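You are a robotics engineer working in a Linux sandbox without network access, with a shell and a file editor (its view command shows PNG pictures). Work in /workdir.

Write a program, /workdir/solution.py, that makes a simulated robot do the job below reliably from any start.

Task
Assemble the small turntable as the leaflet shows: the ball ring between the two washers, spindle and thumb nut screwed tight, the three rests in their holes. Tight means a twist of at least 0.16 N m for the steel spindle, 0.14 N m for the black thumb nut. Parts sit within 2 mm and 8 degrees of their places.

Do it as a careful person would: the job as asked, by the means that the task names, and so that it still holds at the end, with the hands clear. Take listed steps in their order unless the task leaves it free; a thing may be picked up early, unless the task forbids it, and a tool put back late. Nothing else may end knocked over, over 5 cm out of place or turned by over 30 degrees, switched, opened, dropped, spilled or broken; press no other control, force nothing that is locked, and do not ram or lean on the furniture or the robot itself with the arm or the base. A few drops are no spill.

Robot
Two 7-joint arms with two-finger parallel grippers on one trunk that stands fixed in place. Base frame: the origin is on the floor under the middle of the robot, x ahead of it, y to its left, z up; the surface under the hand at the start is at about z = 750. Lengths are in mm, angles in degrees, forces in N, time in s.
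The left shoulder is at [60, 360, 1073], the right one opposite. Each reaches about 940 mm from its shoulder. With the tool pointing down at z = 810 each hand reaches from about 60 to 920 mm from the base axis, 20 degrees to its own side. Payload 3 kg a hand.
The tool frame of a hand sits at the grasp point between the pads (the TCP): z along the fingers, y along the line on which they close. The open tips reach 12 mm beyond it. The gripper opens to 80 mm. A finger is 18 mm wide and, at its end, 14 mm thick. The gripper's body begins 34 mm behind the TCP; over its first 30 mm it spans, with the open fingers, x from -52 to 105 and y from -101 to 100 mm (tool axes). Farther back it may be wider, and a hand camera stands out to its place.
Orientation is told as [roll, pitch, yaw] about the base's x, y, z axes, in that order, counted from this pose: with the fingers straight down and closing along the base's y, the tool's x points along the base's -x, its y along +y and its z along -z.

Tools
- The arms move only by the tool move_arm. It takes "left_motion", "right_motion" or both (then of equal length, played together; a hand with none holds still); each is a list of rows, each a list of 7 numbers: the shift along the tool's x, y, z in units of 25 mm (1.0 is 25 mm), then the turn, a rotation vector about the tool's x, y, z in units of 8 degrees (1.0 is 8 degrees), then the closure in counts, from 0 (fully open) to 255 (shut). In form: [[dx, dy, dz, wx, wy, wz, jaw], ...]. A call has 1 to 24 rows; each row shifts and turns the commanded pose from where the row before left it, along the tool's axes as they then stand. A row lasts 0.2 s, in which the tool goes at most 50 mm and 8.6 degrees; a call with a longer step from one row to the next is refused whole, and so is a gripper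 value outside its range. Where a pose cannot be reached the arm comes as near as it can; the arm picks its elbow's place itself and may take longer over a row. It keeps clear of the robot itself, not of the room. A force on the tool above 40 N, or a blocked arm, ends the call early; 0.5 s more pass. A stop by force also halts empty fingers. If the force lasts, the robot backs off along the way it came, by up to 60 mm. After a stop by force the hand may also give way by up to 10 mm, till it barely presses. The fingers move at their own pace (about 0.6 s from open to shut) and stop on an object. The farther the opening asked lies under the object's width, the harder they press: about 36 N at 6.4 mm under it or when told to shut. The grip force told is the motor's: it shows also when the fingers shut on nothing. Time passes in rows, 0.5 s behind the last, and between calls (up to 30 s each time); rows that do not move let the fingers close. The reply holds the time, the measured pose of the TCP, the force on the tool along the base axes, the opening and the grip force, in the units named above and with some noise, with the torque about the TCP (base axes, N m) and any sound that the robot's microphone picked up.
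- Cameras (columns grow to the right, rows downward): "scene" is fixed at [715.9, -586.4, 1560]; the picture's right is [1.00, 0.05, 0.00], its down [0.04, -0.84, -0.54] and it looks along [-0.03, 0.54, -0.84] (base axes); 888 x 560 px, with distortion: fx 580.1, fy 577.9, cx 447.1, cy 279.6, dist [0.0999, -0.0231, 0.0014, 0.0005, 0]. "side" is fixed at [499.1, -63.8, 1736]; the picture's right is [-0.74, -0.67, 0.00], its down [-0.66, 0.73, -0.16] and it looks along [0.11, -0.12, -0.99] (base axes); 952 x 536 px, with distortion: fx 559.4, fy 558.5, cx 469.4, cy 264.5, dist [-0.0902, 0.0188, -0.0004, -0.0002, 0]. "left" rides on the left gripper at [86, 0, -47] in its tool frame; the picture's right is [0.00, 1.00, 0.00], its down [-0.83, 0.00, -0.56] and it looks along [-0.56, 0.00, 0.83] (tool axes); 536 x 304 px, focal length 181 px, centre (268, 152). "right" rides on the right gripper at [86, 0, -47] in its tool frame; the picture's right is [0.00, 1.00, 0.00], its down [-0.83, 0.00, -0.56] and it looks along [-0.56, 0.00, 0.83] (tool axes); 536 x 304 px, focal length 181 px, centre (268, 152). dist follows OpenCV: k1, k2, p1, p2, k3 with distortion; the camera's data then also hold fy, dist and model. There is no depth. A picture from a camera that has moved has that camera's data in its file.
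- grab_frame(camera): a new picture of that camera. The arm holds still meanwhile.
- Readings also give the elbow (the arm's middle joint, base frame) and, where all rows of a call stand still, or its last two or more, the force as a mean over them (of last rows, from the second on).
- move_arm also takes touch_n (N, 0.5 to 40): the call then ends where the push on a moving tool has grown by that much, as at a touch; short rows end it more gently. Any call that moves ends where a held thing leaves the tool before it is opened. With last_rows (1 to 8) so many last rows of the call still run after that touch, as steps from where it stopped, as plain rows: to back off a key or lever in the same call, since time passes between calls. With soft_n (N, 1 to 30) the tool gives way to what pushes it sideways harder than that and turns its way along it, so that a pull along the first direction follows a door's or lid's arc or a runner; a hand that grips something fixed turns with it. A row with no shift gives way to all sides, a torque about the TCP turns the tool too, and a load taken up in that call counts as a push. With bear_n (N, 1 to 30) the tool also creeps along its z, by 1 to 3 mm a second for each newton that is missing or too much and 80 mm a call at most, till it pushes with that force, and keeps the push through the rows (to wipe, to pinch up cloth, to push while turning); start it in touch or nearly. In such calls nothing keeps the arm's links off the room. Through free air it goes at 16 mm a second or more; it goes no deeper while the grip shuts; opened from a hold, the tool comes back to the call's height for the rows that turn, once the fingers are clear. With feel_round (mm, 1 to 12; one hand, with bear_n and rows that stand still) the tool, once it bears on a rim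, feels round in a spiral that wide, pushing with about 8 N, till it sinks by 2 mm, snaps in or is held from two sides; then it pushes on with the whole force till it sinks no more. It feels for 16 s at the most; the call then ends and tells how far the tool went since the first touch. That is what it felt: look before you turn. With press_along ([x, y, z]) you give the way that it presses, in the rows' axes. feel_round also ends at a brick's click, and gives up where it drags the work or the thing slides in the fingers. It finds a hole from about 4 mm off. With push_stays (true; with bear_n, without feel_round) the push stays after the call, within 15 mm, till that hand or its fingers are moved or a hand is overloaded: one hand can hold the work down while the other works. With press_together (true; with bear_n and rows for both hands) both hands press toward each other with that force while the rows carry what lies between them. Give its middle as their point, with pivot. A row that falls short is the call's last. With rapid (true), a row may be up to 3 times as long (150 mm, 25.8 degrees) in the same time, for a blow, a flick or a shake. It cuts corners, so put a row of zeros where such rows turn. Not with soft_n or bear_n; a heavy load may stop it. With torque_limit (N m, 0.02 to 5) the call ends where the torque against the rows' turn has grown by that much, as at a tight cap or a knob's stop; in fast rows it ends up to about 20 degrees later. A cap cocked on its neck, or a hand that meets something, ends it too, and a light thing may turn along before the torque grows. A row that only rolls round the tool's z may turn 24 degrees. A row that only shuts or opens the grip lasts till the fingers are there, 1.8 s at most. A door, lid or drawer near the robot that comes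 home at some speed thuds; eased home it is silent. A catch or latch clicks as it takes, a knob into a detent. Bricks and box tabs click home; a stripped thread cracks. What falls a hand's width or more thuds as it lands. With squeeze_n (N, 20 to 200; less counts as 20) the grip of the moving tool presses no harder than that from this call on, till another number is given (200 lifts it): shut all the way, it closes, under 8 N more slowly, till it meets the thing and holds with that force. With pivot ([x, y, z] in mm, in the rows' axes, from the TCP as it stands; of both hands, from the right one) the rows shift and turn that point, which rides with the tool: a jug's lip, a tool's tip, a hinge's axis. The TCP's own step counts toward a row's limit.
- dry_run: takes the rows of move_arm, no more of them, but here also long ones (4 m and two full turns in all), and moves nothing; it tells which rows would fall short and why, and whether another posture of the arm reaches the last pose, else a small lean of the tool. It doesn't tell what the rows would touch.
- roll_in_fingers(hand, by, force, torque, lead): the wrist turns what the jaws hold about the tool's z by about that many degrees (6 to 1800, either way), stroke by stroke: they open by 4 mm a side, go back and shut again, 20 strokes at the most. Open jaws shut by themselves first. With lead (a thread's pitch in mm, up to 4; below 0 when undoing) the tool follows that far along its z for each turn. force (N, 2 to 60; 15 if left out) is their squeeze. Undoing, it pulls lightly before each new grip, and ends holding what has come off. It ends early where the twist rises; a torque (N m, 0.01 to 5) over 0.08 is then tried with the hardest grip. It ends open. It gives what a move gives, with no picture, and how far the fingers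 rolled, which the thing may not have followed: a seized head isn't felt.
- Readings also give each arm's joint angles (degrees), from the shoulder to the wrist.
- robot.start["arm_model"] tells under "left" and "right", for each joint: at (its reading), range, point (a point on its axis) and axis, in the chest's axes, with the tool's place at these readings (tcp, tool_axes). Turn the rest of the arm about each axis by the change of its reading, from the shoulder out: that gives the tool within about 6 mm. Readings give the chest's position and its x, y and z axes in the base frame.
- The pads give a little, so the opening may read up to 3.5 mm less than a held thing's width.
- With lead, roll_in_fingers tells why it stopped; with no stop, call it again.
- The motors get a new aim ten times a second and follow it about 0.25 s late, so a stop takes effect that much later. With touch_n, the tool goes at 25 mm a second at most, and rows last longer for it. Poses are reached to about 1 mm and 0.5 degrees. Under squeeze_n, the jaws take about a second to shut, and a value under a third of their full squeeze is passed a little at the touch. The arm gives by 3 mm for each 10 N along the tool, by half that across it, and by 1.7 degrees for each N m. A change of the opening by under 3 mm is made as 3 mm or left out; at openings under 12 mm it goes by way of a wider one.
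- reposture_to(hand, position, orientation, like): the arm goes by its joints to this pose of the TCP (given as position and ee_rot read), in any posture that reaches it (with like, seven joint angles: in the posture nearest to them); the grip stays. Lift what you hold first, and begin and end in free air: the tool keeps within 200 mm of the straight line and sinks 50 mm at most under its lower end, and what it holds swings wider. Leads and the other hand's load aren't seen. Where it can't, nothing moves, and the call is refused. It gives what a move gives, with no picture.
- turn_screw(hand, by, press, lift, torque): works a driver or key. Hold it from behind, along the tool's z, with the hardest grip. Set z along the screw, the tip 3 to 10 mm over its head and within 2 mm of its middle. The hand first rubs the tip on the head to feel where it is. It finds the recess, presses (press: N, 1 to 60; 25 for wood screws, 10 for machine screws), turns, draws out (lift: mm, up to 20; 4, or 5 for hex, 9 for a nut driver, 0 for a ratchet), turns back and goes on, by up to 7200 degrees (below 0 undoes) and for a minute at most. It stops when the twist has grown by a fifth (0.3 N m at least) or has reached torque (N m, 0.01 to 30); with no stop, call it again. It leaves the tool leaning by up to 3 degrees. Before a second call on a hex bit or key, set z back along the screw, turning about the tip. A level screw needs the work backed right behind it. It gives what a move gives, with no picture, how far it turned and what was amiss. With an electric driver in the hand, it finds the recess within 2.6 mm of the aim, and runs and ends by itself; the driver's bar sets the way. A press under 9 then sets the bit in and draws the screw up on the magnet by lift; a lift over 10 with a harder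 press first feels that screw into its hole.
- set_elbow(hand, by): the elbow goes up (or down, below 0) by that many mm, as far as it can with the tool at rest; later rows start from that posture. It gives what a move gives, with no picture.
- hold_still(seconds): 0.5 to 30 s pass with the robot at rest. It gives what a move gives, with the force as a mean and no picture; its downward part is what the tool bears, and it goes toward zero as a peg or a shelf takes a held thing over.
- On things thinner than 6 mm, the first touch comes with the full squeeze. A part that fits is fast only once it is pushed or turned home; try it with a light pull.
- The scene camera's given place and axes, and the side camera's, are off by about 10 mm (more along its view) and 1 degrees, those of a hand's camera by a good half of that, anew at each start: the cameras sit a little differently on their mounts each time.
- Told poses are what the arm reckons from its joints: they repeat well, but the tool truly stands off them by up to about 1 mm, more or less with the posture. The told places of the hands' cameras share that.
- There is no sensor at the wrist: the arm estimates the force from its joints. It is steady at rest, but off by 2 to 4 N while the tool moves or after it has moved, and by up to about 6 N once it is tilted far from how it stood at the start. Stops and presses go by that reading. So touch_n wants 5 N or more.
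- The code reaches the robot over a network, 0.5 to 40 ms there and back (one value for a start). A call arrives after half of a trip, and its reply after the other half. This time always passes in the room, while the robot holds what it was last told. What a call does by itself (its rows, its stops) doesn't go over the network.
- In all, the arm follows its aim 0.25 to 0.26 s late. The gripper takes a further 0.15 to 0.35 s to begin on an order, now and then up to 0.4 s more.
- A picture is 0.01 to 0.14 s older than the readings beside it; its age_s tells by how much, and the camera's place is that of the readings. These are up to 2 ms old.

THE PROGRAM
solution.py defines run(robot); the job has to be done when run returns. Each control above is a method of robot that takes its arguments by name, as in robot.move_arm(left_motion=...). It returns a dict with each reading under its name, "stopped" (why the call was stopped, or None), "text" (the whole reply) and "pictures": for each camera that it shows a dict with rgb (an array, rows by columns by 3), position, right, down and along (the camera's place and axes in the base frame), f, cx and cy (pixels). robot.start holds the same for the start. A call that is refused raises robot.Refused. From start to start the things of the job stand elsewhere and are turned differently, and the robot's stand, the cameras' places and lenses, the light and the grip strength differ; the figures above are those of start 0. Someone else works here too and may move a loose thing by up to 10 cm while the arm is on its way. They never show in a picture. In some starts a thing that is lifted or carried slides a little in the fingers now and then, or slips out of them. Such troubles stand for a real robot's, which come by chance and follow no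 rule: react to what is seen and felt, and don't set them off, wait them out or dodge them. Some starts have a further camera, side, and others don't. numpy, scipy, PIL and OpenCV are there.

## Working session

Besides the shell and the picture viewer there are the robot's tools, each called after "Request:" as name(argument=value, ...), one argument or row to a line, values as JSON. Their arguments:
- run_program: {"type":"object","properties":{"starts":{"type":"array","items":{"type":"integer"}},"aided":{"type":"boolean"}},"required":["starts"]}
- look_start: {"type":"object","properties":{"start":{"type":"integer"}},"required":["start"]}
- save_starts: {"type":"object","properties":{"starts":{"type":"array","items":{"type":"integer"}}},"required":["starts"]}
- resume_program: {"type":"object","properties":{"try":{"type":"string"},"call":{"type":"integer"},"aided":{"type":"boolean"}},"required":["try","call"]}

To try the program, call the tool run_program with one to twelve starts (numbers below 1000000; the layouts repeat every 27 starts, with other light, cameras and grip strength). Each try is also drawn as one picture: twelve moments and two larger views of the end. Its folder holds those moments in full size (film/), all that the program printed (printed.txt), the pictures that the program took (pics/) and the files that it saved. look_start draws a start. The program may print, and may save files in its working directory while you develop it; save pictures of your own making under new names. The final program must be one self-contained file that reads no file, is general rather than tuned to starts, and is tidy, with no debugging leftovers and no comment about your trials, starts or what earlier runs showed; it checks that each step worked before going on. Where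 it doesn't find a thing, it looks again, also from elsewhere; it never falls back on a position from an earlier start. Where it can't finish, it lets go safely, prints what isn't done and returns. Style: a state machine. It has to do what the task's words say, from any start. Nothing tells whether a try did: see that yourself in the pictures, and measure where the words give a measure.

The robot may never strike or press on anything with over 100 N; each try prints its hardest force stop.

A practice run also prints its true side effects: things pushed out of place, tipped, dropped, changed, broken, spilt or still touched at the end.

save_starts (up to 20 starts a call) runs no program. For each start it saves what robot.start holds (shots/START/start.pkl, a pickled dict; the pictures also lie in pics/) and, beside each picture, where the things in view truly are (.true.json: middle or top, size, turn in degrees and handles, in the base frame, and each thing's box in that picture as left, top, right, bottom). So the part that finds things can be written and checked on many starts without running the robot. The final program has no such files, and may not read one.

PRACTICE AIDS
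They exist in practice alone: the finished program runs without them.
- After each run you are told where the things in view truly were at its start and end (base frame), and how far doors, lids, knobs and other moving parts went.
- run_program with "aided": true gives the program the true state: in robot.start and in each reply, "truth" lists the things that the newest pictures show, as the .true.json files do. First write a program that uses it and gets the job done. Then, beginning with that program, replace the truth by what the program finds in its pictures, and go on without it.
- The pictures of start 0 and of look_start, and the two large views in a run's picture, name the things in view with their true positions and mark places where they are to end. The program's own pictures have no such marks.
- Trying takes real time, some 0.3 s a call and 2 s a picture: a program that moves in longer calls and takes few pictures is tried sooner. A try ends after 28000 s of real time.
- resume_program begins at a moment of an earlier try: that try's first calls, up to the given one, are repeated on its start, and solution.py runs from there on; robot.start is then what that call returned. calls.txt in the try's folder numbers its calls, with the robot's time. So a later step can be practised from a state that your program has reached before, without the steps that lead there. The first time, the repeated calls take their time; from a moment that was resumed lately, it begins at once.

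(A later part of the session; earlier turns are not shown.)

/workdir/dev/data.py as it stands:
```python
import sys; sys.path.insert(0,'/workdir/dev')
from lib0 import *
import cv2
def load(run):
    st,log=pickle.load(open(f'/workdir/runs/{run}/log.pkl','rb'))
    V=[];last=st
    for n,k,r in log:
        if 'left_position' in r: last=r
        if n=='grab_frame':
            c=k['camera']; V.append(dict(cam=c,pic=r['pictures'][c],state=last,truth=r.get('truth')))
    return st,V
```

```bash
cd /workdir; cat src/c_vision.py src/d_search.py
```

```text
# --------------------------------------------------------------------------- seeing

LENS_PLACE = np.array([86.0, 0.0, -47.0])
LENS_AXES = np.array([[0, 1, 0], [-0.8264, 0, -0.5631], [-0.5631, 0, 0.8264]]).T
HERE = np.zeros((1, 3))

Outline = namedtuple("Outline", "points pixels normals cues share")
Marks = namedtuple("Marks", "points pixels normals")
Sighting = namedtuple("Sighting", "place axis quality")


def box_corners(x, y, z):
    return np.array([(a, b, c) for a in x for b in y for c in z], float)


def frame_about(axis):
    """A rotation that takes the vertical to this axis."""
    side = unit(np.cross([0.0, 1.0, 0.0] if abs(axis[1]) < 0.9 else [1.0, 0.0, 0.0], axis))
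    return np.column_stack([side, np.cross(axis, side), axis])


def sample(image, pixels, interpolation=cv2.INTER_LINEAR):
    pixels = pixels.astype(np.float32)
    return cv2.remap(image, pixels[..., 0], pixels[..., 1], interpolation,
                     borderMode=cv2.BORDER_REPLICATE)


class View:
    """One picture, with the means to project places into it."""

    def __init__(self, picture, tool=None, mount=None):
        rgb = np.asarray(picture["rgb"])
        self.focal = np.array([picture["f"], picture.get("fy", picture["f"])], np.float32)
        self.centre = np.array([picture["cx"] - 0.5, picture["cy"] - 0.5], np.float32)
        if picture.get("dist") is not None:
            matrix = np.diag([*self.focal, 1.0])
            matrix[:2, 2] = self.centre
            rgb = cv2.undistort(rgb, matrix, np.asarray(picture["dist"], float))
        self.rgb = cv2.GaussianBlur(rgb.astype(np.float32), (0, 0), 0.6)
        red, green, blue = np.moveaxis(np.log(self.rgb + 12), 2, 0)
        self.tones = np.dstack([np.log(self.rgb.mean(2) + 12), blue - red, red - green])
        self.clear = cv2.erode((rgb.max(2) > 0).astype(np.uint8), np.ones((3, 3), np.uint8))
        self.clear[:3] = self.clear[-3:] = self.clear[:, :3] = self.clear[:, -3:] = 0
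        self.told = (np.asarray(picture["position"], float),
                     np.column_stack([picture["right"], picture["down"], picture["along"]]))
        self.tool = tool
        self.mount = mount

    @property
    def error(self):
        """How far from its true place this view may put a thing on the table."""
        if self.tool is None:
            return 45.0
        return 10.0 if self.mount.any() else 25.0

    def lens(self, mount=None):
        """The camera's place and axes; a hand's camera is corrected by its mount's error."""
        if self.tool is None:
            return self.told
        mount = self.mount if mount is None else mount
        place, axes = self.tool
        return place + axes @ (LENS_PLACE + mount[:3]), axes @ turn(mount[3:]) @ LENS_AXES

    def project(self, points, mount=None):
        place, axes = self.lens(mount)
        return self.flatten((points - place) @ axes)

    def flatten(self, local):
        return local[..., :2] / np.maximum(local[..., 2:], 1.0) * self.focal + self.centre

    def shows(self, pixels):
        return sample(self.clear, np.clip(pixels, -9, 4000), cv2.INTER_NEAREST) > 0

    def cover(self, points):
        """Rule out the part of the picture behind a convex body."""
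        hull = cv2.convexHull(np.clip(self.project(points), -4000, 4000).astype(np.int32))
        cv2.fillConvexPoly(self.clear, hull, 0)
        cv2.polylines(self.clear, [hull], True, 0, 3)

    def cover_fingers(self, opening):
        place, axes = self.tool
        for side in (-1, 1):
            tip = box_corners((-10, 10), side * (opening / 2 + np.array([0, 15])), (-10, 12))
            root = box_corners((-12, 12), side * (opening / 2 + np.array([2, 28])), (-40, -16))
            self.cover(place + np.vstack([tip, root]) @ axes.T)

    def cover_shape(self, shape, place, axis=UP):
        rim = np.array([heading(angle) for angle in range(0, 360, 15)])
        for solid in shape.solids:
            ends = [rim * (solid.radius + 1) + z * UP for z in (solid.bottom, solid.top)]
            self.cover(place + np.vstack(ends) @ frame_about(axis).T)

    def contrast(self, pixels, normals, cues, gap):
        """How well the picture shows each edge point's cue: 1 at best."""
        inside = sample(self.tones, pixels - gap * normals)
        outside = sample(self.tones, pixels + gap * normals)
        step = inside - outside
        result = np.einsum("...i,...i", step, cues[..., :3])
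        free, line = cues[..., 3], cues[..., 4]
        if free.any():
            size = np.minimum(2.5 * np.sqrt(np.einsum("...i,...i", step, step)), 1)
            result = np.where(free, np.maximum(result, free * size), result)
        if line.any():
            dip = np.minimum(inside[..., 0], outside[..., 0]) - sample(self.tones, pixels)[..., 0]
            result = np.where(line, 9 * dip, result)
        return np.clip(result, -0.5, 1.0)


def outline(shape, view, place, axis=UP, spacing=2.0, most=72):
    """Points on the shape's edges that the shape itself does not hide from this view."""
    frame = frame_about(axis)
    eye = (view.lens()[0] - place) @ frame
    pixel = np.linalg.norm(eye) / view.focal[0]
    pieces = []
    for circle in shape.circles:
        count = int(np.clip(2 * np.pi * circle.radius / (pixel * spacing), 8, most))
        angles = np.arange(count) * 2 * np.pi / count
        out = np.column_stack([np.cos(angles), np.sin(angles), np.zeros(count)])
        points = out * circle.radius + circle.z * UP
        facing = np.sum(unit(eye - points) * out, 1)
        keep = {"all": facing < 2, "far": facing < 0, "near": facing > 0.1}[circle.arc]
        pieces.append(np.hstack([points, np.cross(UP, out), out, [circle.cue] * count])[keep])
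    for wall in shape.walls:
        distance = np.hypot(eye[0], eye[1])
        if distance < 2 * wall.radius:
            continue
        length = (wall.top - wall.bottom) * distance / np.linalg.norm(eye)
        heights = np.linspace(wall.bottom, wall.top, int(np.clip(length / pixel / spacing, 2, 24)))
        for side in (-1, 1):
            out = heading(np.degrees(np.arctan2(eye[1], eye[0])
                                     + side * np.arccos(wall.radius / distance)))
            pieces.append(np.array([[*(out * wall.radius + z * UP), *UP, *out, *wall.cue]
                                    for z in heights]))
    points, along, out, cues = np.hsplit(np.vstack(pieces), (3, 6, 9))
    rays = points[:, None] + unit(eye - points)[:, None] * np.arange(1.5, 90, 1.5)[:, None]
    radius, z = np.hypot(rays[..., 0], rays[..., 1]), rays[..., 2]
    seen = np.ones(len(points), bool)
    for solid in shape.solids:
        bore = solid.bore + 0.8 if solid.bore else -1
        seen &= ~((radius > bore) & (radius < solid.radius - 0.8)
                  & (z > solid.bottom + 0.8) & (z < solid.top - 0.8)).any(1)
    points, along, out = (v[seen] @ frame.T for v in (points, along, out))
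    pixels = view.project(place + points)
    normals = unit(view.project(place + points + 0.2 * along) - pixels)[:, ::-1] * [1, -1]
    outward = np.sum((view.project(place + points + 0.2 * out) - pixels) * normals, 1)
    share = float(view.shows(pixels[None]).mean()) if len(pixels) else 0.0
    return Outline(points, pixels, normals * np.where(outward < 0, -1, 1)[:, None],
                   cues[seen].astype(np.float32), share)


def match(shape, view, place, shifts, axis=UP, step=1.0, most=40, least_share=0.4):
    """The shape's match with the picture at each shift from a place; NaN where out of sight."""
    lens, axes = view.lens()
    depth = (place - lens) @ axes[:, 2]
    edge = outline(shape, view, place, axis, 2.5, most)
    if depth < 30 or not len(edge.points):
        return np.full(len(shifts), np.nan)
    local = ((place + edge.points - lens) @ axes).astype(np.float32)
    pixels = view.flatten(local[None] + (shifts @ axes).astype(np.float32)[:, None])
    gap = np.float32(max(1.4, 0.8 * step * view.focal[0] / depth))
    shown = view.shows(pixels)
    total = np.sum(view.contrast(pixels, edge.normals.astype(np.float32), edge.cues, gap) * shown, 1)
    count = shown.sum(1)
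    score = total / np.maximum(count, 0.7 * len(local))
    return np.where(count >= least_share * len(local), score, np.nan)


def square_grid(reach, step):
    line = np.arange(-round(reach / step), round(reach / step) + 1) * float(step)
    x, y = np.meshgrid(line, line, indexing="ij")
    return np.column_stack([x.ravel(), y.ravel(), np.zeros(x.size)])


def match_map(shape, view, corner, cells, step, axis=UP, tile=25):
    """The match of a shape over a grid of cells that begins at a corner."""
    scores = np.full((cells[0] + tile, cells[1] + tile), np.nan, np.float32)
    shifts = square_grid(tile // 2 * step, step)
    for i in range(0, cells[0], tile):
        for j in range(0, cells[1], tile):
            middle = corner + np.array([i + tile // 2, j + tile // 2, 0]) * step
            if view.shows(view.project(middle + shifts[None, ::12])).any():
                found = match(shape, view, middle, shifts, axis, step, most=24)
                scores[i:i + tile, j:j + tile] = found.reshape(tile, tile)
    return scores[:cells[0], :cells[1]]


def peaks(scores, window, count):
    """The indices of the highest local maxima, the best first."""
    scores = np.nan_to_num(scores, nan=-1.0)
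    found = np.argwhere((scores == maximum_filter(scores, window)) & (scores > 0))
    return sorted(map(tuple, found), key=lambda index: -scores[index])[:count]


def mark_edges(shape, view, place, axis, reach):
    """Find each outline point's edge within so many pixels; also tell how many were sought."""
    edge = outline(shape, view, place, axis)
    if not edge.share:
        return Marks(np.zeros((0, 3)), np.zeros((0, 2)), np.zeros((0, 2))), 0
    shown = view.shows(edge.pixels[None])[0]
    points, pixels, normals, cues = (values[shown] for values in edge[:4])
    offsets = np.arange(-reach - 1.25, reach + 1.26, 0.25)
    track = pixels[:, None] + normals[:, None] * offsets[:, None]
    colours = sample(view.rgb, track, cv2.INTER_CUBIC)
    grey = colours.mean(2)
    slope = np.linalg.norm(colours[:, 6:-2] - colours[:, 2:-6], axis=2)
    dip = grey[:, 8:] + grey[:, :-8] - 2 * grey[:, 4:-4]
    strength = np.where(cues[:, 4:], dip, slope)
    agrees = view.contrast(track[:, 4:-4], normals[:, None], cues[:, None], 1.5) > 0.2
    before, here, after = strength[:, :-2], strength[:, 1:-1], strength[:, 2:]
    offsets = offsets[5:-5]
    merit = here * ((here >= before) & (here > after) & agrees[:, 1:-1])
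    merit *= 1 - 0.5 * (offsets / reach) ** 2
    rows, best = np.arange(len(points)), merit.argmax(1)
    before, here, after = before[rows, best], here[rows, best], after[rows, best]
    shift = offsets[best] + 0.125 * (before - after) / np.minimum(before - 2 * here + after, -1e-6)
    good = merit[rows, best] > 3
    return Marks(points[good], (pixels + normals * shift[:, None])[good], normals[good]), len(rows)


def misses(view, marks, points, mount=None):
    """By how many pixels these points miss their marked edges."""
    return np.sum((view.project(points, mount) - marks.pixels) * marks.normals, 1)


def solve(residuals, start, prior, spread, scale):
    """Robust least squares, with a prior value and spread for each unknown."""
    values = np.array(start, float)
    pull = np.diag(1 / np.asarray(spread, float) ** 2)
    for _ in range(4):
        miss = residuals(values)
        slopes = np.column_stack([(residuals(values + 0.01 * e) - miss) / 0.01
                                  for e in np.eye(len(values))])
        weighted = slopes.T / (1 + (miss / scale) ** 2) ** 2
        values -= np.linalg.solve(weighted @ slopes + pull, weighted @ miss + pull @ (values - prior))
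    return values


def fit(shape, views, place, axis=UP, shift=(20, 20, 0), tilt=0.0, along=np.eye(3)):
    """Refine a shape's pose. shift gives the spread allowed along each of the axes `along`,
    tilt the spread of its turn about their x and y."""
    spread = np.maximum([*shift, *np.broadcast_to(tilt, 2)], 1e-3)
    values = np.zeros(5)

    def pose(v):
        return place + along @ v[:3], turn(along[:, :2] @ v[3:])

    for reach in (3.0, 2.0, 1.5):
        origin, turned = pose(values)
        marked, sought = zip(*(mark_edges(shape, view, origin, turned @ axis, reach)
                               for view in views))
        if sum(len(marks.points) for marks in marked) < 8:
            return Sighting(origin, turned @ axis, 0.0)

        def residuals(v):
            middle, rotation = pose(v)
            return np.concatenate([misses(view, marks, middle + marks.points @ turned @ rotation.T)
                                   for view, marks in zip(views, marked)])

        values = solve(residuals, values, 0, spread, reach / 2)
    origin, turned = pose(values)
    agreeing = np.sum(abs(residuals(values)) < 0.7)
    return Sighting(origin, turned @ axis, float(agreeing / sum(sought)))


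def find(shape, view, near, reach, axis=UP, step=1.0, least_share=0.4):
    """The best sighting of a shape within reach of a place at the same height, and its match."""
    shifts = square_grid(reach, step)
    scores = match(shape, view, near, shifts, axis, step, least_share=least_share)
    if np.isnan(scores).all():
        return Sighting(near, axis, 0.0), 0.0
    sighting = fit(shape, [view], near + shifts[np.nanargmax(scores)], axis)
    score = match(shape, view, sighting.place, HERE, axis, least_share=least_share)
    return sighting, float(np.nan_to_num(score[0]))


def gauge(shape, view, place):
    """The sighting of an upright shape that stands at a place, or somewhat higher."""
    rises = np.arange(-3, 12, 0.5)[:, None] * UP
    scores = np.nan_to_num(match(shape, view, place, rises, least_share=0))
    return fit(shape, [view], place + rises[scores.argmax()], shift=(1, 1, 5), tilt=5)


def calibrate(mount, shape, views, places):
    """Fit a hand camera's mount error, in place, to views of one thing that stood still.

    Returns the thing's place and the worst view's share of edge points that agree."""
    height = places[0][2]
    values = np.array([*mount, *np.mean(places, 0)[:2]])
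    prior = np.array([0.0] * 6 + [*values[6:]])
    for reach, scale in ((3.0, 30.0), (3.0, 3.0), (3.0, 1.5), (2.0, 1.0), (1.5, 0.7)):
        marked = [mark_edges(shape, view, place, UP, reach) for view, place in zip(views, places)]

        def each_view(v):
            return [misses(view, marks, at_height(v[6:], height) + marks.points, v[:6])
                    for view, (marks, _) in zip(views, marked)]

        values = solve(lambda v: np.concatenate(each_view(v)), values, prior,
                       [2.0] * 3 + [0.25] * 3 + [100.0] * 2, scale)
        mount[:] = values[:6]
        places = [at_height(values[6:], height)] * len(views)
    shares = [np.sum(abs(miss) < 0.8) / max(sought, 1)
              for miss, (_, sought) in zip(each_view(values), marked)]
    return places[0], float(min(shares))


# --------------------------------------------------------------------------- searching the table

Area = namedtuple("Area", "corner cells")
CELL = 3.0
WORKSPACE = Area(np.array([150.0, -900.0, 0.0]), (300, 550))


def area_round(place, reach):
    return Area(at_height(place, 0) - [reach, reach, 0], (int(2 * reach / CELL),) * 2)


def chart(shape, view, area, z, axis=UP):
    """The match of a shape in each cell of an area."""
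    return np.nan_to_num(match_map(shape, view, at_height(area.corner, z), area.cells, CELL, axis))


def cell_place(area, index, z):
    return at_height(area.corner + CELL * np.array([*index, 0]), z)


def agree(votes):
    """Rank (view, place, score) votes by their support from all views, the best first.

    Of the votes for one thing, that of the most exact view comes first."""
    ranked = []
    for view, place, score in votes:
        support = {}
        for other, where, weight in votes:
            if apart(place, where) < max(view.error, other.error):
                support[other] = max(support.get(other, 0), weight ** 2)
        if score ** 2 > 0.3 * max(support.values()):
            ranked.append((sum(support.values()) * (1 + 1 / view.error + score / 50), place))
    return sorted(ranked, key=lambda entry: -entry[0])


def search(shape, views, area, z, taken=()):
    """Likely places of an upright shape, away from the (place, radius) spots that are taken."""
    votes = []
    for view in views:
        scores = chart(shape, view, area, z)
        found = [(view, cell_place(area, index, z), float(scores[index]))
                 for index in peaks(scores, 9, 40)]
        votes += [vote for vote in found
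                  if all(apart(vote[1], place) > radius for place, radius in taken)][:6]
    return agree(votes)


def holder_places(middle, yaw):
    return [at_height(middle + turn(yaw * UP) @ [x, y, 0], TABLE_Z + z) for _, x, y, z in HOLDER]


def search_holder(views, area):
    """The holder's middle and turn, from the pattern of the parts on it; None if not seen."""
    votes, yaws = [], {}
    for view in views:
        charts = {kind: np.pad(maximum_filter(chart(SHAPES[kind], view, area, TABLE_Z + z), 3), 40)
                  for kind, z in {(kind, z) for kind, _, _, z in HOLDER}}
        best = (0.0,)
        for yaw in range(0, 360, 3):
            total = 0
            for (kind, *_), place in zip(HOLDER, holder_places(np.zeros(3), yaw)):
                i, j = 40 + np.round(place[:2] / CELL).astype(int)
                total = total + charts[kind][i:i + area.cells[0], j:j + area.cells[1]]
            index = np.unravel_index(total.argmax(), total.shape)
            best = max(best, (float(total[index]) / len(HOLDER), index, yaw))
        if best[0] > 0.4:
            votes.append((view, cell_place(area, best[1], TABLE_Z), best[0]))
            yaws[tuple(votes[-1][1])] = best[2]
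    for _, middle in agree(votes):
        return middle, yaws[tuple(middle)]
    return None


def leaflet_sheet(middle, yaw, across, upward):
    """Points on the leaflet, by their shares of its width from the middle and of its height."""
    local = np.column_stack([across, upward, upward]) * LEAFLET_SIZE
    return middle + local @ turn(yaw * UP).T


def search_leaflet(views, foot):
    """The middle of the leaflet's lower edge and its turn; None if it is not seen."""
    line = np.linspace(0.04, 0.96, 12)
    ones = np.ones_like(line)
    across = np.concatenate([line - 0.5, line - 0.5, -ones / 2, ones / 2])
    upward = np.concatenate([0 * ones, ones, line, line])
    best = (0.35, None)
    for yaw in bearing(foot) - 90 + np.arange(-90, 91, 3):
        shifts = np.array([(u, n, 0) for u in range(-300, 301, 10) for n in range(80, 400, 8)])
        middles = foot + shifts @ turn(yaw * UP).T
        total, count = 0, 0
        for view in views:
            inside, outside = (
                view.project(middles[:, None] + leaflet_sheet(
                    0, yaw, across * size, 0.5 + (upward - 0.5) * size)) for size in (0.96, 1.04))
            step = sample(view.tones, inside) - sample(view.tones, outside)
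            shown = view.shows(inside) & view.shows(outside)
            paler = np.maximum(step[..., 1] * GREY.blue, step[..., 0] * -DARK.bright)
            total, count = total + np.sum(np.clip(paler, -0.5, 1) * shown, 1), count + shown.sum(1)
        scores = total / np.maximum(count, 0.5 * len(views) * len(across))
        if scores.max() > best[0]:
            best = (scores.max(), (middles[scores.argmax()], yaw))
    dev_note("leaflet", best)  # DEV
    return best[1]


# --------------------------------------------------------------------------- hunting a stray part

Guess = namedtuple("Guess", "score middle axis")


def attitudes(kind):
    """Axes in which a part may come to lie."""
    size = max(SHAPES[kind].height, 2 * SHAPES[kind].radius)
    for tilt in LEVEL_TILTS[kind] + LEANING_TILTS[kind]:
        count = 1 + int(size / 2.4 * np.sin(np.radians(tilt)))
        for toward in np.linspace(0, 360, count, endpoint=False):
            yield tilted(tilt, toward)


def lower_end(kind, middle, axis):
    return middle - SHAPES[kind].height / 2 * axis


def first_guesses(kind, views, area, z):
    """Where single views suggest a part in some attitude, on a surface near this height."""
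    for axis in attitudes(kind):
        shape = looks(kind, axis)
        lift = shape.height / 2 * abs(axis[2]) + min(shape.radius, 20) * np.hypot(*axis[:2])
        level = lower_end(kind, (z + lift) * UP, axis)[2]
        for view in views:
            scores = chart(shape, view, area, level, axis)
            for index in peaks(scores, 9, 6):
                middle = cell_place(area, index, level) + shape.height / 2 * axis
                yield Guess(scores[index], middle, axis)


def settle(kind, views, guess, swing, reach, step):
    """The guess, shifted and swung to where it matches best in all views together."""
    line = np.arange(-reach, reach + 0.1, step)
    shifts = box_corners(line, line, line)
    swings = np.arange(-swing, swing + 1, 10)
    found = []
    for vector in box_corners(swings, swings, [0]):
        axis = turn(frame_about(guess.axis) @ vector) @ guess.axis
        shape, place = looks(kind, axis), lower_end(kind, guess.middle, axis)
        scores = np.mean([np.nan_to_num(match(shape, view, place, shifts, axis, step, most=24),
                                        nan=0.4) for view in views], 0)
        found.append(Guess(scores.max(), guess.middle + shifts[scores.argmax()], axis))
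    return max(found, key=lambda entry: entry.score)


def best_apart(guesses, count, taken):
    """The best guesses that differ from each other and lie on none of the places taken."""
    kept = []
    for guess in sorted(guesses, key=lambda entry: -entry.score):
        alike = any(np.linalg.norm(guess.middle - other.middle) < 10
                    and guess.axis @ other.axis > 0.8 for other in kept)
        if len(kept) < count and not alike and all(
                np.linalg.norm(guess.middle - place) > 12 for place in taken):
            kept.append(guess)
    return kept


def exact_pose(kind, views, guess):
    """Fit a guess to the views. The tilts of a part lying level count as the likelier ones."""
    shape = looks(kind, guess.axis)
    free = fit(shape, views, lower_end(kind, guess.middle, guess.axis), guess.axis, (9, 9, 9), 15,
               frame_about(guess.axis))
    oddness, tilt = min((abs(tilt - tilt_of(free.axis)), tilt) for tilt in LEVEL_TILTS[kind])
    axis = tilted(tilt, bearing(free.axis))
    start = settle(kind, views, guess._replace(axis=axis), 0, 4, 1)
    level = fit(shape, views, lower_end(kind, start.middle, axis), axis, (9, 9, 9))
    level = level._replace(quality=level.quality * start.score)
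    free = free._replace(quality=free.quality * guess.score * (0.9 - oddness / 400))
    return level if oddness < 6 or level.quality > free.quality else free


def hunt(kind, views, grounds, taken):
    """The likeliest sighting of a part in any attitude on these (area, height) grounds."""
    guesses = [guess for ground in grounds
               for guess in best_apart(first_guesses(kind, views, *ground), 30, taken)]
    guesses = [settle(kind, views, guess, 0, 15, 3) for guess in guesses]
    guesses = [settle(kind, views, guess, 20, 4.5, 1.5) for guess in best_apart(guesses, 8, taken)]
    found = [exact_pose(kind, views, guess) for guess in best_apart(guesses, 8, taken)]
    dev_note("hunt", [(f.place, tilt_of(f.axis), f.quality) for f in sorted(found, key=lambda e: -e.quality)[:5]])  # DEV
    return max(found, key=lambda sighting: sighting.quality, default=Sighting(HERE[0], UP, 0.0))
```

```bash
cd /workdir; cat dev/build.py dev/tap.py dev/drops.py dev/t_steep.py; ls dev src; ls runs | tail -8; ls
```

```text
import sys,glob
s='\n\n\n'.join(open(f).read().strip('\n') for f in sorted(glob.glob('/workdir/src/[a-z]_*.py')))+'\n'
if 'final' in sys.argv: s=''.join(l for l in s.splitlines(True) if not l.rstrip().endswith('# DEV'))
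else: s+=open('/workdir/dev/tap.py').read()
if 'resume' in sys.argv:
    import pickle,base64
    run=glob.glob(f'/workdir/runs/{sys.argv[2]}*')[0];n=int(sys.argv[3]);st,b=pickle.load(open(run+'/snaps.pkl','rb'))[n]
    s+=f"SNAP = ({st!r}, {base64.b64encode(b)!r}); BASE = {n}\n"
    if len(sys.argv)>4: s+=open(sys.argv[4]).read()
    print(run,st)
elif len(sys.argv)>1 and sys.argv[1].endswith('.py'): s+=open(sys.argv[1]).read()
compile(s,'solution.py','exec'); open('/workdir/solution.py','w').write(s); print(len(s.splitlines()),'lines')


import pickle, traceback, time as _time
np.set_printoptions(precision=2, suppress=True, linewidth=200)
class Tap:
    def __init__(s, robot):
        s.r = robot; s.start = robot.start; s.Refused = robot.Refused; s.log = []; s.truth = robot.start.get('truth')
    def __getattr__(s, name):
        def f(**k):
            r = getattr(s.r, name)(**k)
            if r.get('truth'): s.truth = r['truth']; dev_moves(s.truth)
            for l in r['text'].split('\n'):
                if l.startswith(('sound', 'hear')): dev_note('SOUND', l)
            s.log.append((name, k, r)); return r
        return f
SNAP = None; BASE = 0; TAP = None; OUT = []
def _fmt(a):
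    if isinstance(a, (float, np.floating)): return f'{a:.2f}'
    if isinstance(a, (tuple, list)): return '(' + ' '.join(map(_fmt, a)) + ')'
    return str(a)
def dev_note(*a): OUT.append('    ' + ' '.join(map(_fmt, a)))
def dev_truth(kinds):
    return ' '.join(f"{t['name'].split()[-1]}{[int(v) for v in t['centre']]}t{t.get('tilt')}" for t in (TAP.truth or []) if t['name'].split()[-1] in kinds)
LAST = {}
def dev_moves(truth):
    for t in truth:
        k = t['name'].split()[-1]
        if k in ('foot', 'holder', 'leaflet', 'head', 'nut'):
            c = np.array(t['centre'])
            if k in LAST and np.linalg.norm(LAST[k][0] - c) > 6 and abs(LAST[k][0][2] - c[2]) < 2 and c[2] < 770 + 200 * (k == 'leaflet'): dev_note('MOVED', k, LAST[k], c, t['yaw'])
            LAST[k] = (c, t['yaw'])
import io, base64
SNAPS = {}
class _P(pickle.Pickler):
    def persistent_id(s, o):
        if o is TAP: return 'robot'
        if isinstance(o, type) and globals().get(o.__name__) is o and o.__module__ == Job.__module__: return o.__name__
        if isinstance(o, dict) and 'left_position' in o: return 'readings'
class _U(pickle.Unpickler):
    def persistent_load(s, k): return TAP if k == 'robot' else s.readings if k == 'readings' else globals()[k]
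def dev_state(job, state):
    keep, job.overviews = job.overviews, []
    b = io.BytesIO(); _P(b).dump(job); SNAPS.setdefault(len(TAP.log) + BASE, (state.name, b.getvalue())); job.overviews = keep
    d = job.bench.done; k = STEPS[d].kind if d < 9 else '-'
    OUT.append(f"#{len(TAP.log) + BASE} t{job.hands[0].readings['clock']:.0f} {d} {k} {state.name} " + (dev_truth([k, 'foot']) if state.name in ('PLAN', 'GRASP', 'SEAT', 'GIVE_UP', 'INSPECT') else ''))
    if HOOK: HOOK(job, state)
HOOK = None
def dev_roll(hand, reply):
    dev_note('roll', hand.place, hand.pose.yaw, reply['fingers rolled'], str(reply['stopped']))
_run = run
def run(robot):
    global TAP
    TAP = Tap(robot); OUT.clear(); LAST.clear(); SNAPS.clear(); dev_moves(TAP.truth or [])
    try:
        if SNAP:
            u = _U(io.BytesIO(base64.b64decode(SNAP[1]))); u.readings = dict(robot.start); job = u.load()
            job.visits.clear(); globals().get('experiment', lambda job: job.run(State[SNAP[0]]))(job)
        else: _run(TAP)
    except Exception: OUT.append(traceback.format_exc()); print(OUT[-1][-600:])
    finally:
        if type(robot).__name__ != 'Replay':
            open('notes.txt', 'w').write('\n'.join(OUT) + '\n')
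            pickle.dump(SNAPS, open('snaps.pkl', 'wb'))
            pickle.dump((robot.start, TAP.log), open('log.pkl', 'wb'))
import re
MOUNTS={5:[-5.04,2.31,-3.29,-0.02,-0.3,-0.27],7:[-3.13,-0.94,7.09,0.62,0.11,-0.27],8:[1.04,2.29,-9.49,-0.03,-0.39,0.05],10:[-2.11,1.44,9.87,0.21,0.16,-0.09]}
def drops():
    out=[]
    for run,s in (('024',5),('025',7),('026',8),('027',10)):
        st,v=run_log(run);prev=list(truth(s).items())
        known={k:[p[:3] for p in ps] for k,ps in truth(s).items()}
        for l in open(glob.glob(f'/workdir/runs/{run}*')[0]+'/notes.txt'):
            m=re.match(r' +DATA (\w+) (\d+) (\d+) \[(.*?)\] (.*)',l)
            if not m: continue
            kind=m[1];ks=[k for k in v if int(m[2])<=k<int(m[3])]
            ts=[(np.array(eval(a),float),int(b)) for a,b in re.findall(r'(\[.*?\])t(\d+)',m[5])]
            ts.sort(key=lambda t:-min(np.linalg.norm(t[0]-p) for p in known[kind]))
            known[kind].append(ts[0][0])
            others=[(t['name'].split()[-1],np.array(t['centre'])) for t in v[ks[-1]]['truth'] if np.linalg.norm(t['centre']-ts[0][0])>3]
            out.append(dict(s=s,kind=kind,views=[hand_view(v[k],np.array(MOUNTS[s])) for k in ks],spot=np.array(m[4].split(),float),centre=ts[0][0],tilt=ts[0][1],others=others))
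    return out
def crop(view,c,items=(),r=36,scale=4):
    u,w=np.clip(view.project(c).astype(int),[r,r],[536-r,304-r]);return draw(view,items,scale,(u-r,w-r,u+r,w+r))
__name__='x';exec(open('/workdir/dev/t_plan.py').read())
for s in eval(sys.argv[1]):
    b,hands=true_bench(s)
    b.loose=[p for p in b.loose if p.kind=='rest'][:1];b.done=8;b.filled=[1,2];part=b.loose[0];part.place=part.place+[0,-400,0]
    out=[]
    for h in hands:
      for lean in(-75,-88):
        ax=np.array([-np.sin(np.radians(lean)),0,-np.cos(np.radians(lean))]);held=Held(REST,5*UP-25*ax,ax);row=''
        for a in range(0,360,20):
            b.head_turn=a;c=plan_goal(b,h,part,held,[0]);row+='.' if c.pose is None else str(min(9,int((c.cost-(lean/15)**2)/5)))
        out.append(h.side[0]+' '+row)
    print(s,b.foot[:2],len(b.leaflet) and b.leaflet[0,0]<1200,'  '.join(out),flush=True)
dev:
an1.py
an2.py
an3.py
an4.py
build.py
calls.py
data.py
drops.py
env.py
ex1.py
ex2.py
ex3.py
ex4.py
ex5.py
ex6.py
ex7.py
ex8.py
ex9.py
geo.pkl
geo.py
geo2.py
lib0.py
ov.py
sheet.py
t_fit.py
t_held.py
t_hunt.py
t_insp.py
t_plan.py
t_steep.py
t_survey.py
tap.py
truth.py
x_drop.py
x_twist.py

src:
a_head.py
b_shapes.py
c_vision.py
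d_search.py
e_hand.py
f_bench.py
f_plan.py
g_plan.py
h_job.py
027_start10
028_start17
028_start19
028_start2
029_start19
029_start4
029_start8
029_start9
dev
old
pics
runs
shots
solution.py
src
start0
view
```

```bash
cd /workdir; head -30 src/f_plan.py; ls -la src; cat dev/x_drop.py dev/t_plan.py dev/env.py; tail -60 runs/029_start8/notes.txt | cut -c1-220
```

```text
# --------------------------------------------------------------------------- choosing poses

PALM = (((-34, 34), (-102, 102), (-130, -35)), ((30, 108), (-27, 27), (-130, -38)),
        ((-53, -30), (-45, 45), (-130, -34)))
LEAST_GAP, AMPLE_GAP = 1.5, 15.0


def hand_boxes(openings):
    """The palm, the camera and what the fingers sweep between two openings, as boxes in the
    tool's axes: box, axis, low and high end."""
    boxes = list(PALM)
    for side in (-1, 1):
        for half, thick, z in ((9, 14, (-10, 12)), (11, 27, (-35, -10))):
            boxes.append(((-half, half), sorted(side * (np.array(openings) / 2 + [0, thick])), z))
    return np.array(boxes, float)


def surface(shape, place, axis=UP, spacing=6.0):
    """Points on a shape's walls and top faces."""
    rings = []
    for solid in shape.solids:
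        heights = np.linspace(solid.bottom, solid.top, 2 + int((solid.top - solid.bottom) / spacing))
        circles = [(solid.radius, z) for z in heights]
        circles += [(r, solid.top) for r in np.arange(solid.radius - spacing, solid.bore, -spacing)]
        for radius, z in circles:
            angles = np.linspace(0, 2 * np.pi, 8 + int(2 * np.pi * radius / spacing), endpoint=False)
            rings.append(np.column_stack([radius * np.cos(angles), radius * np.sin(angles),
                                          np.full(len(angles), z)]))
    return place + np.vstack(rings) @ frame_about(axis).T

total 108
drwxr-xr-x  2 agent agent  4096 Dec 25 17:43 .
drwxr-xr-x 10 agent agent  4096 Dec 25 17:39 ..
-rw-r--r--  1 agent agent  1314 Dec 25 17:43 a_head.py
-rw-r--r--  1 agent agent  6100 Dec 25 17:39 b_shapes.py
-rw-r--r--  1 agent agent 15027 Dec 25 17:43 c_vision.py
-rw-r--r--  1 agent agent  8716 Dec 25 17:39 d_search.py
-rw-r--r--  1 agent agent  9948 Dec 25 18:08 e_hand.py
-rw-r--r--  1 agent agent  7761 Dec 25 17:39 f_bench.py
-rw-r--r--  1 agent agent  3492 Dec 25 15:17 f_plan.py
-rw-r--r--  1 agent agent  9198 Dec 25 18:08 g_plan.py
-rw-r--r--  1 agent agent 23555 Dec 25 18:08 h_job.py
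def experiment(job):
    rng = np.random.default_rng(int(job.foot[0])); h = job.hand
    for k in (0, 6, 2, 1, 7, 3, 8, 5, 4):
        kind = STEPS[k].kind; grip = GRIPS[kind]
        part = job.part = next(p for p in job.loose if p.kind == kind)
        job.done = 0; opts = []
        for lean in LEANS:
            opts += [(p, c + abs(lean) / 2) for p, c in poses_round(part.place + grip.height * UP, grip.depth * UP, [(y, lean) for y in YAWS], [grip.width + PLAY] * 2, job.obstacles(), 5)]
        job.pick, _ = easiest(h, opts)
        try:
            s = job.approach()
            if s is State.SEARCH: job.loose.remove(part); continue
            job.grasp()
            start = h.pose; up = rng.uniform(30, 90); f = rng.uniform(.15, 1)
            h.move(raised(start, up if f == 0 else 80))
            p = h.pose; goal = Pose(p.place + f * at_height(job.foot - p.place, 0) + 10 * UP, p.yaw, p.lean)
            n = 3 + int(apart(goal.place, p.place) / 35)
            rows = [[*map(float, r), 255] for r in h.rows_to(goal, np.arange(1, n + 1) / n)]
            h.jaw = 255 * (1 - (grip.width + 8) / 80)
            for r in rows[-3:]: r[6] = h.jaw
            h.command('move_arm', right_motion=rows + [[0] * 6 + [h.jaw]] * 4)
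        except Dropped: dev_note('real drop')
        job.held = None; job.loose.remove(part); spot = h.place
        h.set_opening(80); h.rise_to(900)
        n0 = len(TAP.log)
        for swing, back in ((-60, 70), (20, 70), (100, 70)): job.view_from(spot, swing, back, 0, 905)
        dev_note('DATA', kind, n0, len(TAP.log), spot, dev_truth([kind]))
exec(open('/workdir/dev/env.py').read())
class Fake:
    def __init__(s,st): s.start=st
    def dry_run(s,**k): return {'text':'every row is in reach'}
def true_bench(s):
    T=truth(s);b=Bench();b.foot=at_height(T['foot'][0],750);m=at_height(T['holder'][0],750);yaw=T['holder'][0][3]
    best=min((apart(holder_places(m,y)[0],T['spindle'][0]),y) for y in yaw+np.arange(0,360,90));yaw=best[1]
    parts=[Part(k,p) for (k,*_),p in zip(HOLDER,holder_places(m,yaw))]+[Part(k,at_height(T[k][0],750)) for k in('head','nut')]
    half=HOLDER_SIZE/2
    top=box_corners(np.linspace(-half[0],half[0],24),np.linspace(-half[1],half[1],37),[16])@turn(yaw*UP).T+m
    b.holder=np.vstack([top]+[surface(PEG,at_height(p.place,750)) for p in parts if p.kind in('washer','ring')]);b.loose=parts
    b.spots=[at_height(p,750) for p in [b.foot]+[p.place for p in parts]]
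    L=T.get('leaflet',[np.array([1500.,0,800,0])])[0];ly=min(L[3]+np.arange(0,360,90),key=lambda y:abs((y+90-bearing(L[:3]-b.foot)+180)%360-180))
    sh=box_corners(np.linspace(-.5,.5,36),np.linspace(0,1,25),[0]);b.leaflet=leaflet_sheet(at_height(L,750)-67*heading(ly+90),ly,sh[:,0],sh[:,1])
    st=pickle.load(open(f'/workdir/shots/{s}/start.pkl','rb'));r=dict(st)
    return b,[Hand(Fake(st),side,r) for side in('right','left')]
if __name__=='__main__':
  for s in eval(sys.argv[1]):
    b,hands=true_bench(s);hands.sort(key=lambda h:apart(h.shoulder,b.foot)-100*h.sense);out=[];t=time.time()
    for i,step in enumerate(STEPS):
        part=next(p for p in b.loose if p.kind==step.kind);holes=[h for h in HOLES if h not in b.filled] if step.kind=='rest' else [None]
        c=plan_pick(b,hands,part,holes)
        if c.pose is None: out.append('NONE')
        else:
            h=c.detail.hand;hands.sort(key=lambda x:x is not h)
            out.append(f"{h.side[0]}{c.cost:.0f}/{c.pose.lean}{'n' if c.detail.opening<GRIPS[part.kind].width+10 else ''}")
            if step.kind=='rest': b.filled.append(c.detail.hole)
        b.loose.remove(part);b.done+=1
    print(s,' '.join(out),'%.0fs'%(time.time()-t),flush=True)
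import sys,pickle,time,glob; sys.path.insert(0,'/workdir/dev')
for f in sorted(glob.glob('/workdir/src/[a-z]_*.py')): exec(compile(open(f).read(),f,'exec'))
NOTES=[]
def dev_note(*a): NOTES.append(a)
from truth import truth
from data import load
from lib0 import rot_of
np.set_printoptions(precision=2,suppress=True,linewidth=200)
def hand_view(v,mount):
    s=v['state'];h=v['cam']
    w=View(v['pic'],(np.array(s[h+'_position']),rot_of(s[h+'_ee_rot'])),mount); w.cover_fingers(s[h+'_gripper_width']); return w
def start_views(s):
    d=pickle.load(open(f'/workdir/shots/{s}/start.pkl','rb'));o={}
    for c,p in d['pictures'].items():
        if c in('left','right'):
            v=View(p,(np.array(d[c+'_position']),rot_of(d[c+'_ee_rot'])),np.zeros(6)); v.cover_fingers(80)
        else: v=View(p)
        o[c]=v
    return o
import json
def json_view(path,mount,width):
    j=json.load(open(path.replace('.png','.json')));j['rgb']=cv2.imread(path)[...,::-1].copy()
    R=np.c_[j['right'],j['down'],j['along']]@LENS_AXES.T;R=Rotation.from_matrix(R).as_matrix()
    v=View(j,(np.array(j['position'])-R@LENS_PLACE,R),mount);v.cover_fingers(width);return v
def draw(view,items,scale=4,box=None):
    im=cv2.resize(np.clip(view.rgb,0,255).astype(np.uint8)[...,::-1],None,fx=scale,fy=scale,interpolation=cv2.INTER_CUBIC)
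    m=cv2.resize(view.clear,None,fx=scale,fy=scale,interpolation=cv2.INTER_NEAREST); im[m==0]=im[m==0]*.75
    for shape,place,axis,col in items:
        for p in outline(shape,view,place,axis).pixels: cv2.circle(im,tuple(np.round((p+.5)*scale-.5).astype(int)),1,col,-1)
    if box: im=im[box[1]*scale:box[3]*scale,box[0]*scale:box[2]*scale]
    return im
def tile(ims,cols,out='/workdir/view/a.png'):
    h=max(i.shape[0] for i in ims);w=max(i.shape[1] for i in ims);W=np.zeros((h*((len(ims)+cols-1)//cols),w*cols,3),np.uint8)
    for k,i in enumerate(ims): W[k//cols*h:k//cols*h+i.shape[0],k%cols*w:k%cols*w+i.shape[1]]=i
    cv2.imwrite(out,W)
def run_log(n):
    run=glob.glob(f'/workdir/runs/{n}*')[0];st,log=pickle.load(open(run+'/log.pkl','rb'));last=st;out={}
    for i,(name,k,r) in enumerate(log):
        if 'left_position' in r: last=r
        if name=='grab_frame': c=k['camera'];out[i]=dict(cam=c,pic=r['pictures'][c],state=last,truth=r.get('truth'))
    return st,out
#543 t1141 8 rest ALIGN 
    goal inf None None
#543 t1141 8 rest SET_DOWN 
#548 t1150 8 rest HUNT 
    hunt (([515.31  20.85 757.91] 90.00 0.83) ([482.95  -5.87 757.96] 90.00 0.61) ([497.95  17.18 744.43] 34.41 0.26))
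    truth rest[707, 64, 830]t0 rest[635, 113, 830]t0 rest[501, 8, 758]t90
    found [499.89   8.11 757.91] [-0.77 -0.64  0.  ]
#555 t1162 8 rest PLAN foot[684, 109, 767]t0 rest[707, 64, 830]t0 rest[635, 113, 830]t0 rest[501, 8, 758]t90
    plan 234.87 ([496.04   4.93 762.91] 39.55 0) (right 32.00 25 0)
#555 t1162 8 rest APPROACH 
    stray 0.89
#560 t1178 8 rest GRASP foot[684, 109, 767]t0 rest[707, 64, 830]t0 rest[635, 113, 830]t0 rest[501, 8, 758]t90
    grasp [0.86 0.27 0.59] 14.80 34.00
#564 t1184 8 rest ALIGN 
    goal inf None None
#564 t1184 8 rest SET_DOWN 
#569 t1193 8 rest HUNT 
    hunt (([514.33  20.   758.04] 90.00 0.85) ([482.08  -6.66 757.99] 90.00 0.58) ([486.32   3.43 757.51] 45.83 0.12))
    truth rest[707, 64, 830]t0 rest[635, 113, 830]t0 rest[499, 7, 758]t90
    found [498.92   7.25 758.04] [-0.77 -0.64  0.  ]
#576 t1205 8 rest PLAN foot[684, 109, 767]t0 rest[707, 64, 830]t0 rest[635, 113, 830]t0 rest[499, 7, 758]t90
    plan 234.58 ([495.07   4.07 763.04] 39.61 0) (right 32.00 25 0)
#576 t1205 8 rest APPROACH 
    stray 0.88
#580 t1223 8 rest GRASP foot[684, 109, 767]t0 rest[707, 64, 830]t0 rest[635, 113, 830]t0 rest[499, 7, 758]t90
    grasp [-0.37  0.03  0.56] 14.80 33.70
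#584 t1229 8 rest ALIGN 
    goal inf None None
#584 t1229 8 rest SET_DOWN 
#589 t1238 8 rest HUNT 
    hunt (([515.56  21.6  758.27] 90.00 0.84) ([483.42  -5.59 758.38] 90.00 0.61) ([500.56  19.81 746.19] 43.85 0.22))
    truth rest[707, 64, 830]t0 rest[635, 113, 830]t0 rest[501, 8, 758]t90
    found [500.34   8.62 758.27] [-0.76 -0.65  0.  ]
#596 t1249 8 rest PLAN foot[684, 109, 767]t0 rest[707, 64, 830]t0 rest[635, 113, 830]t0 rest[501, 8, 758]t90
    plan 234.07 ([496.54   5.37 763.27] 40.48 0) (right 32.00 25 0)
#596 t1249 8 rest APPROACH 
    stray 0.88
#600 t1268 8 rest GRASP foot[684, 109, 767]t0 rest[707, 64, 830]t0 rest[635, 113, 830]t0 rest[501, 8, 758]t90
    grasp [ 0.56 -0.07 -0.27] 14.80 34.00
#604 t1273 8 rest ALIGN 
    goal inf None None
#604 t1273 8 rest SET_DOWN 
#609 t1282 8 rest HUNT 
    hunt (([516.2   20.26 757.85] 90.00 0.84) ([483.67  -6.46 757.98] 90.00 0.61))
    truth rest[707, 64, 830]t0 rest[635, 113, 830]t0 rest[501, 7, 758]t90
    found [500.72   7.6  757.85] [-0.77 -0.63  0.  ]
#616 t1294 8 rest PLAN foot[684, 109, 767]t0 rest[707, 64, 830]t0 rest[635, 113, 830]t0 rest[501, 7, 758]t90
    plan 235.02 ([496.85   4.43 762.85] 39.28 0) (right 32.00 25 0)
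#616 t1294 8 rest APPROACH 
    stray 0.88
#621 t1313 8 rest GRASP foot[684, 109, 767]t0 rest[707, 64, 830]t0 rest[635, 113, 830]t0 rest[501, 7, 758]t90
    grasp [-0.05  0.07 -0.25] 14.80 34.10
#626 t1320 8 rest ALIGN 
    goal inf None None
#626 t1320 8 rest SET_DOWN 
#631 t1329 8 rest HUNT 
    hunt (([516.22  20.65 758.28] 90.00 0.85) ([484.09  -6.14 758.27] 90.00 0.56) ([500.75  16.26 750.86] 46.21 0.15))
    truth rest[707, 64, 830]t0 rest[635, 113, 830]t0 rest[501, 8, 758]t90
    found [500.91   7.79 758.28] [-0.77 -0.64  0.  ]
#638 t1342 8 rest GIVE_UP foot[684, 109, 767]t0 rest[707, 64, 830]t0 rest[635, 113, 830]t0 rest[501, 8, 758]t90
```

```bash
cd /workdir; mv src/f_plan.py old/f_plan_stale.py; python - <<'E'
import pickle,glob,collections
seen=collections.Counter()
for r in sorted(glob.glob('runs/02[89]*')):
    st,log=pickle.load(open(r+'/log.pkl','rb'))
    for n,k,rep in log:
        if n=='dry_run':
            t=rep['text']; key=t[:14]+str('meet' in t)
            if seen[key]<2: print(r,{a:b for a,b in rep.items() if a not in('text','pictures','truth')},'\n',t[:700],'\n')
            seen[key]+=1
print(seen)
E
```

```text
runs/028_start17 {'stopped': None, 'every row is in reach': ''} 
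 every row is in reach 

runs/028_start17 {'stopped': None, 'every row is in reach': ''} 
 every row is in reach 

runs/028_start17 {'stopped': None, 'left hand would fall short': 'row 13 (row 13: the arm would meet the other arm; short by 69.0 mm and 0.0 degrees; no clear posture reaches the last pose from here; it does with the tool turned by [-9.0, 9.0, -8.0] degrees about the base axes)'} 
 left hand would fall short: row 13 (row 13: the arm would meet the other arm; short by 69.0 mm and 0.0 degrees; no clear posture reaches the last pose from here; it does with the tool turned by [-9.0, 9.0, -8.0] degrees about the base axes) 

runs/028_start17 {'stopped': None, 'left hand would fall short': 'row 12, 13 (row 12: the arm would meet the other arm; short by 14.0 mm and 1.0 degrees; no clear posture reaches the last pose from here; it does with the tool turned by [-23.0, 13.0, -15.0] degrees about the base axes)'} 
 left hand would fall short: row 12, 13 (row 12: the arm would meet the other arm; short by 14.0 mm and 1.0 degrees; no clear posture reaches the last pose from here; it does with the tool turned by [-23.0, 13.0, -15.0] degrees about the base axes) 

runs/028_start2 {'stopped': None, 'right hand would fall short': 'row 12, 13 (row 12: the arm would meet the other arm; short by 32.0 mm and 3.0 degrees; no clear posture reaches the last pose from here; it does with the tool turned by [28.0, -2.0, 11.0] degrees about the base axes)'} 
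 right hand would fall short: row 12, 13 (row 12: the arm would meet the other arm; short by 32.0 mm and 3.0 degrees; no clear posture reaches the last pose from here; it does with the tool turned by [28.0, -2.0, 11.0] degrees about the base axes) 

runs/028_start2 {'stopped': None, 'right hand would fall short': 'row 11, 12, 13 (row 11: the arm would meet the other arm; short by 24.0 mm and 2.0 degrees; no clear posture reaches the last pose from here; it does with the tool turned by [15.0, -26.0, 0.0] degrees about the base axes)'} 
 right hand would fall short: row 11, 12, 13 (row 11: the arm would meet the other arm; short by 24.0 mm and 2.0 degrees; no clear posture reaches the last pose from here; it does with the tool turned by [15.0, -26.0, 0.0] degrees about the base axes) 

runs/028_start2 {'stopped': None, 'right hand would fall short': 'row 9, 10, 11, 12, 13 (row 9: joint 1 at its end (1 is at the shoulder); short by 19.0 mm and 3.0 degrees; no clear posture reaches the last pose from here)'} 
 right hand would fall short: row 9, 10, 11, 12, 13 (row 9: joint 1 at its end (1 is at the shoulder); short by 19.0 mm and 3.0 degrees; no clear posture reaches the last pose from here) 

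runs/028_start2 {'stopped': None, 'right hand would fall short': 'row 5, 6, 7, 8, 9, 10, 11 (row 5: the arm is stretched; short by 6.0 mm and 6.0 degrees; another posture of the arm reaches the last pose)'} 
 right hand would fall short: row 5, 6, 7, 8, 9, 10, 11 (row 5: the arm is stretched; short by 6.0 mm and 6.0 degrees; another posture of the arm reaches the last pose) 

Counter({'right hand wouTrue': 190, 'every row is iFalse': 109, 'left hand woulTrue': 50, 'right hand wouFalse': 6})
```

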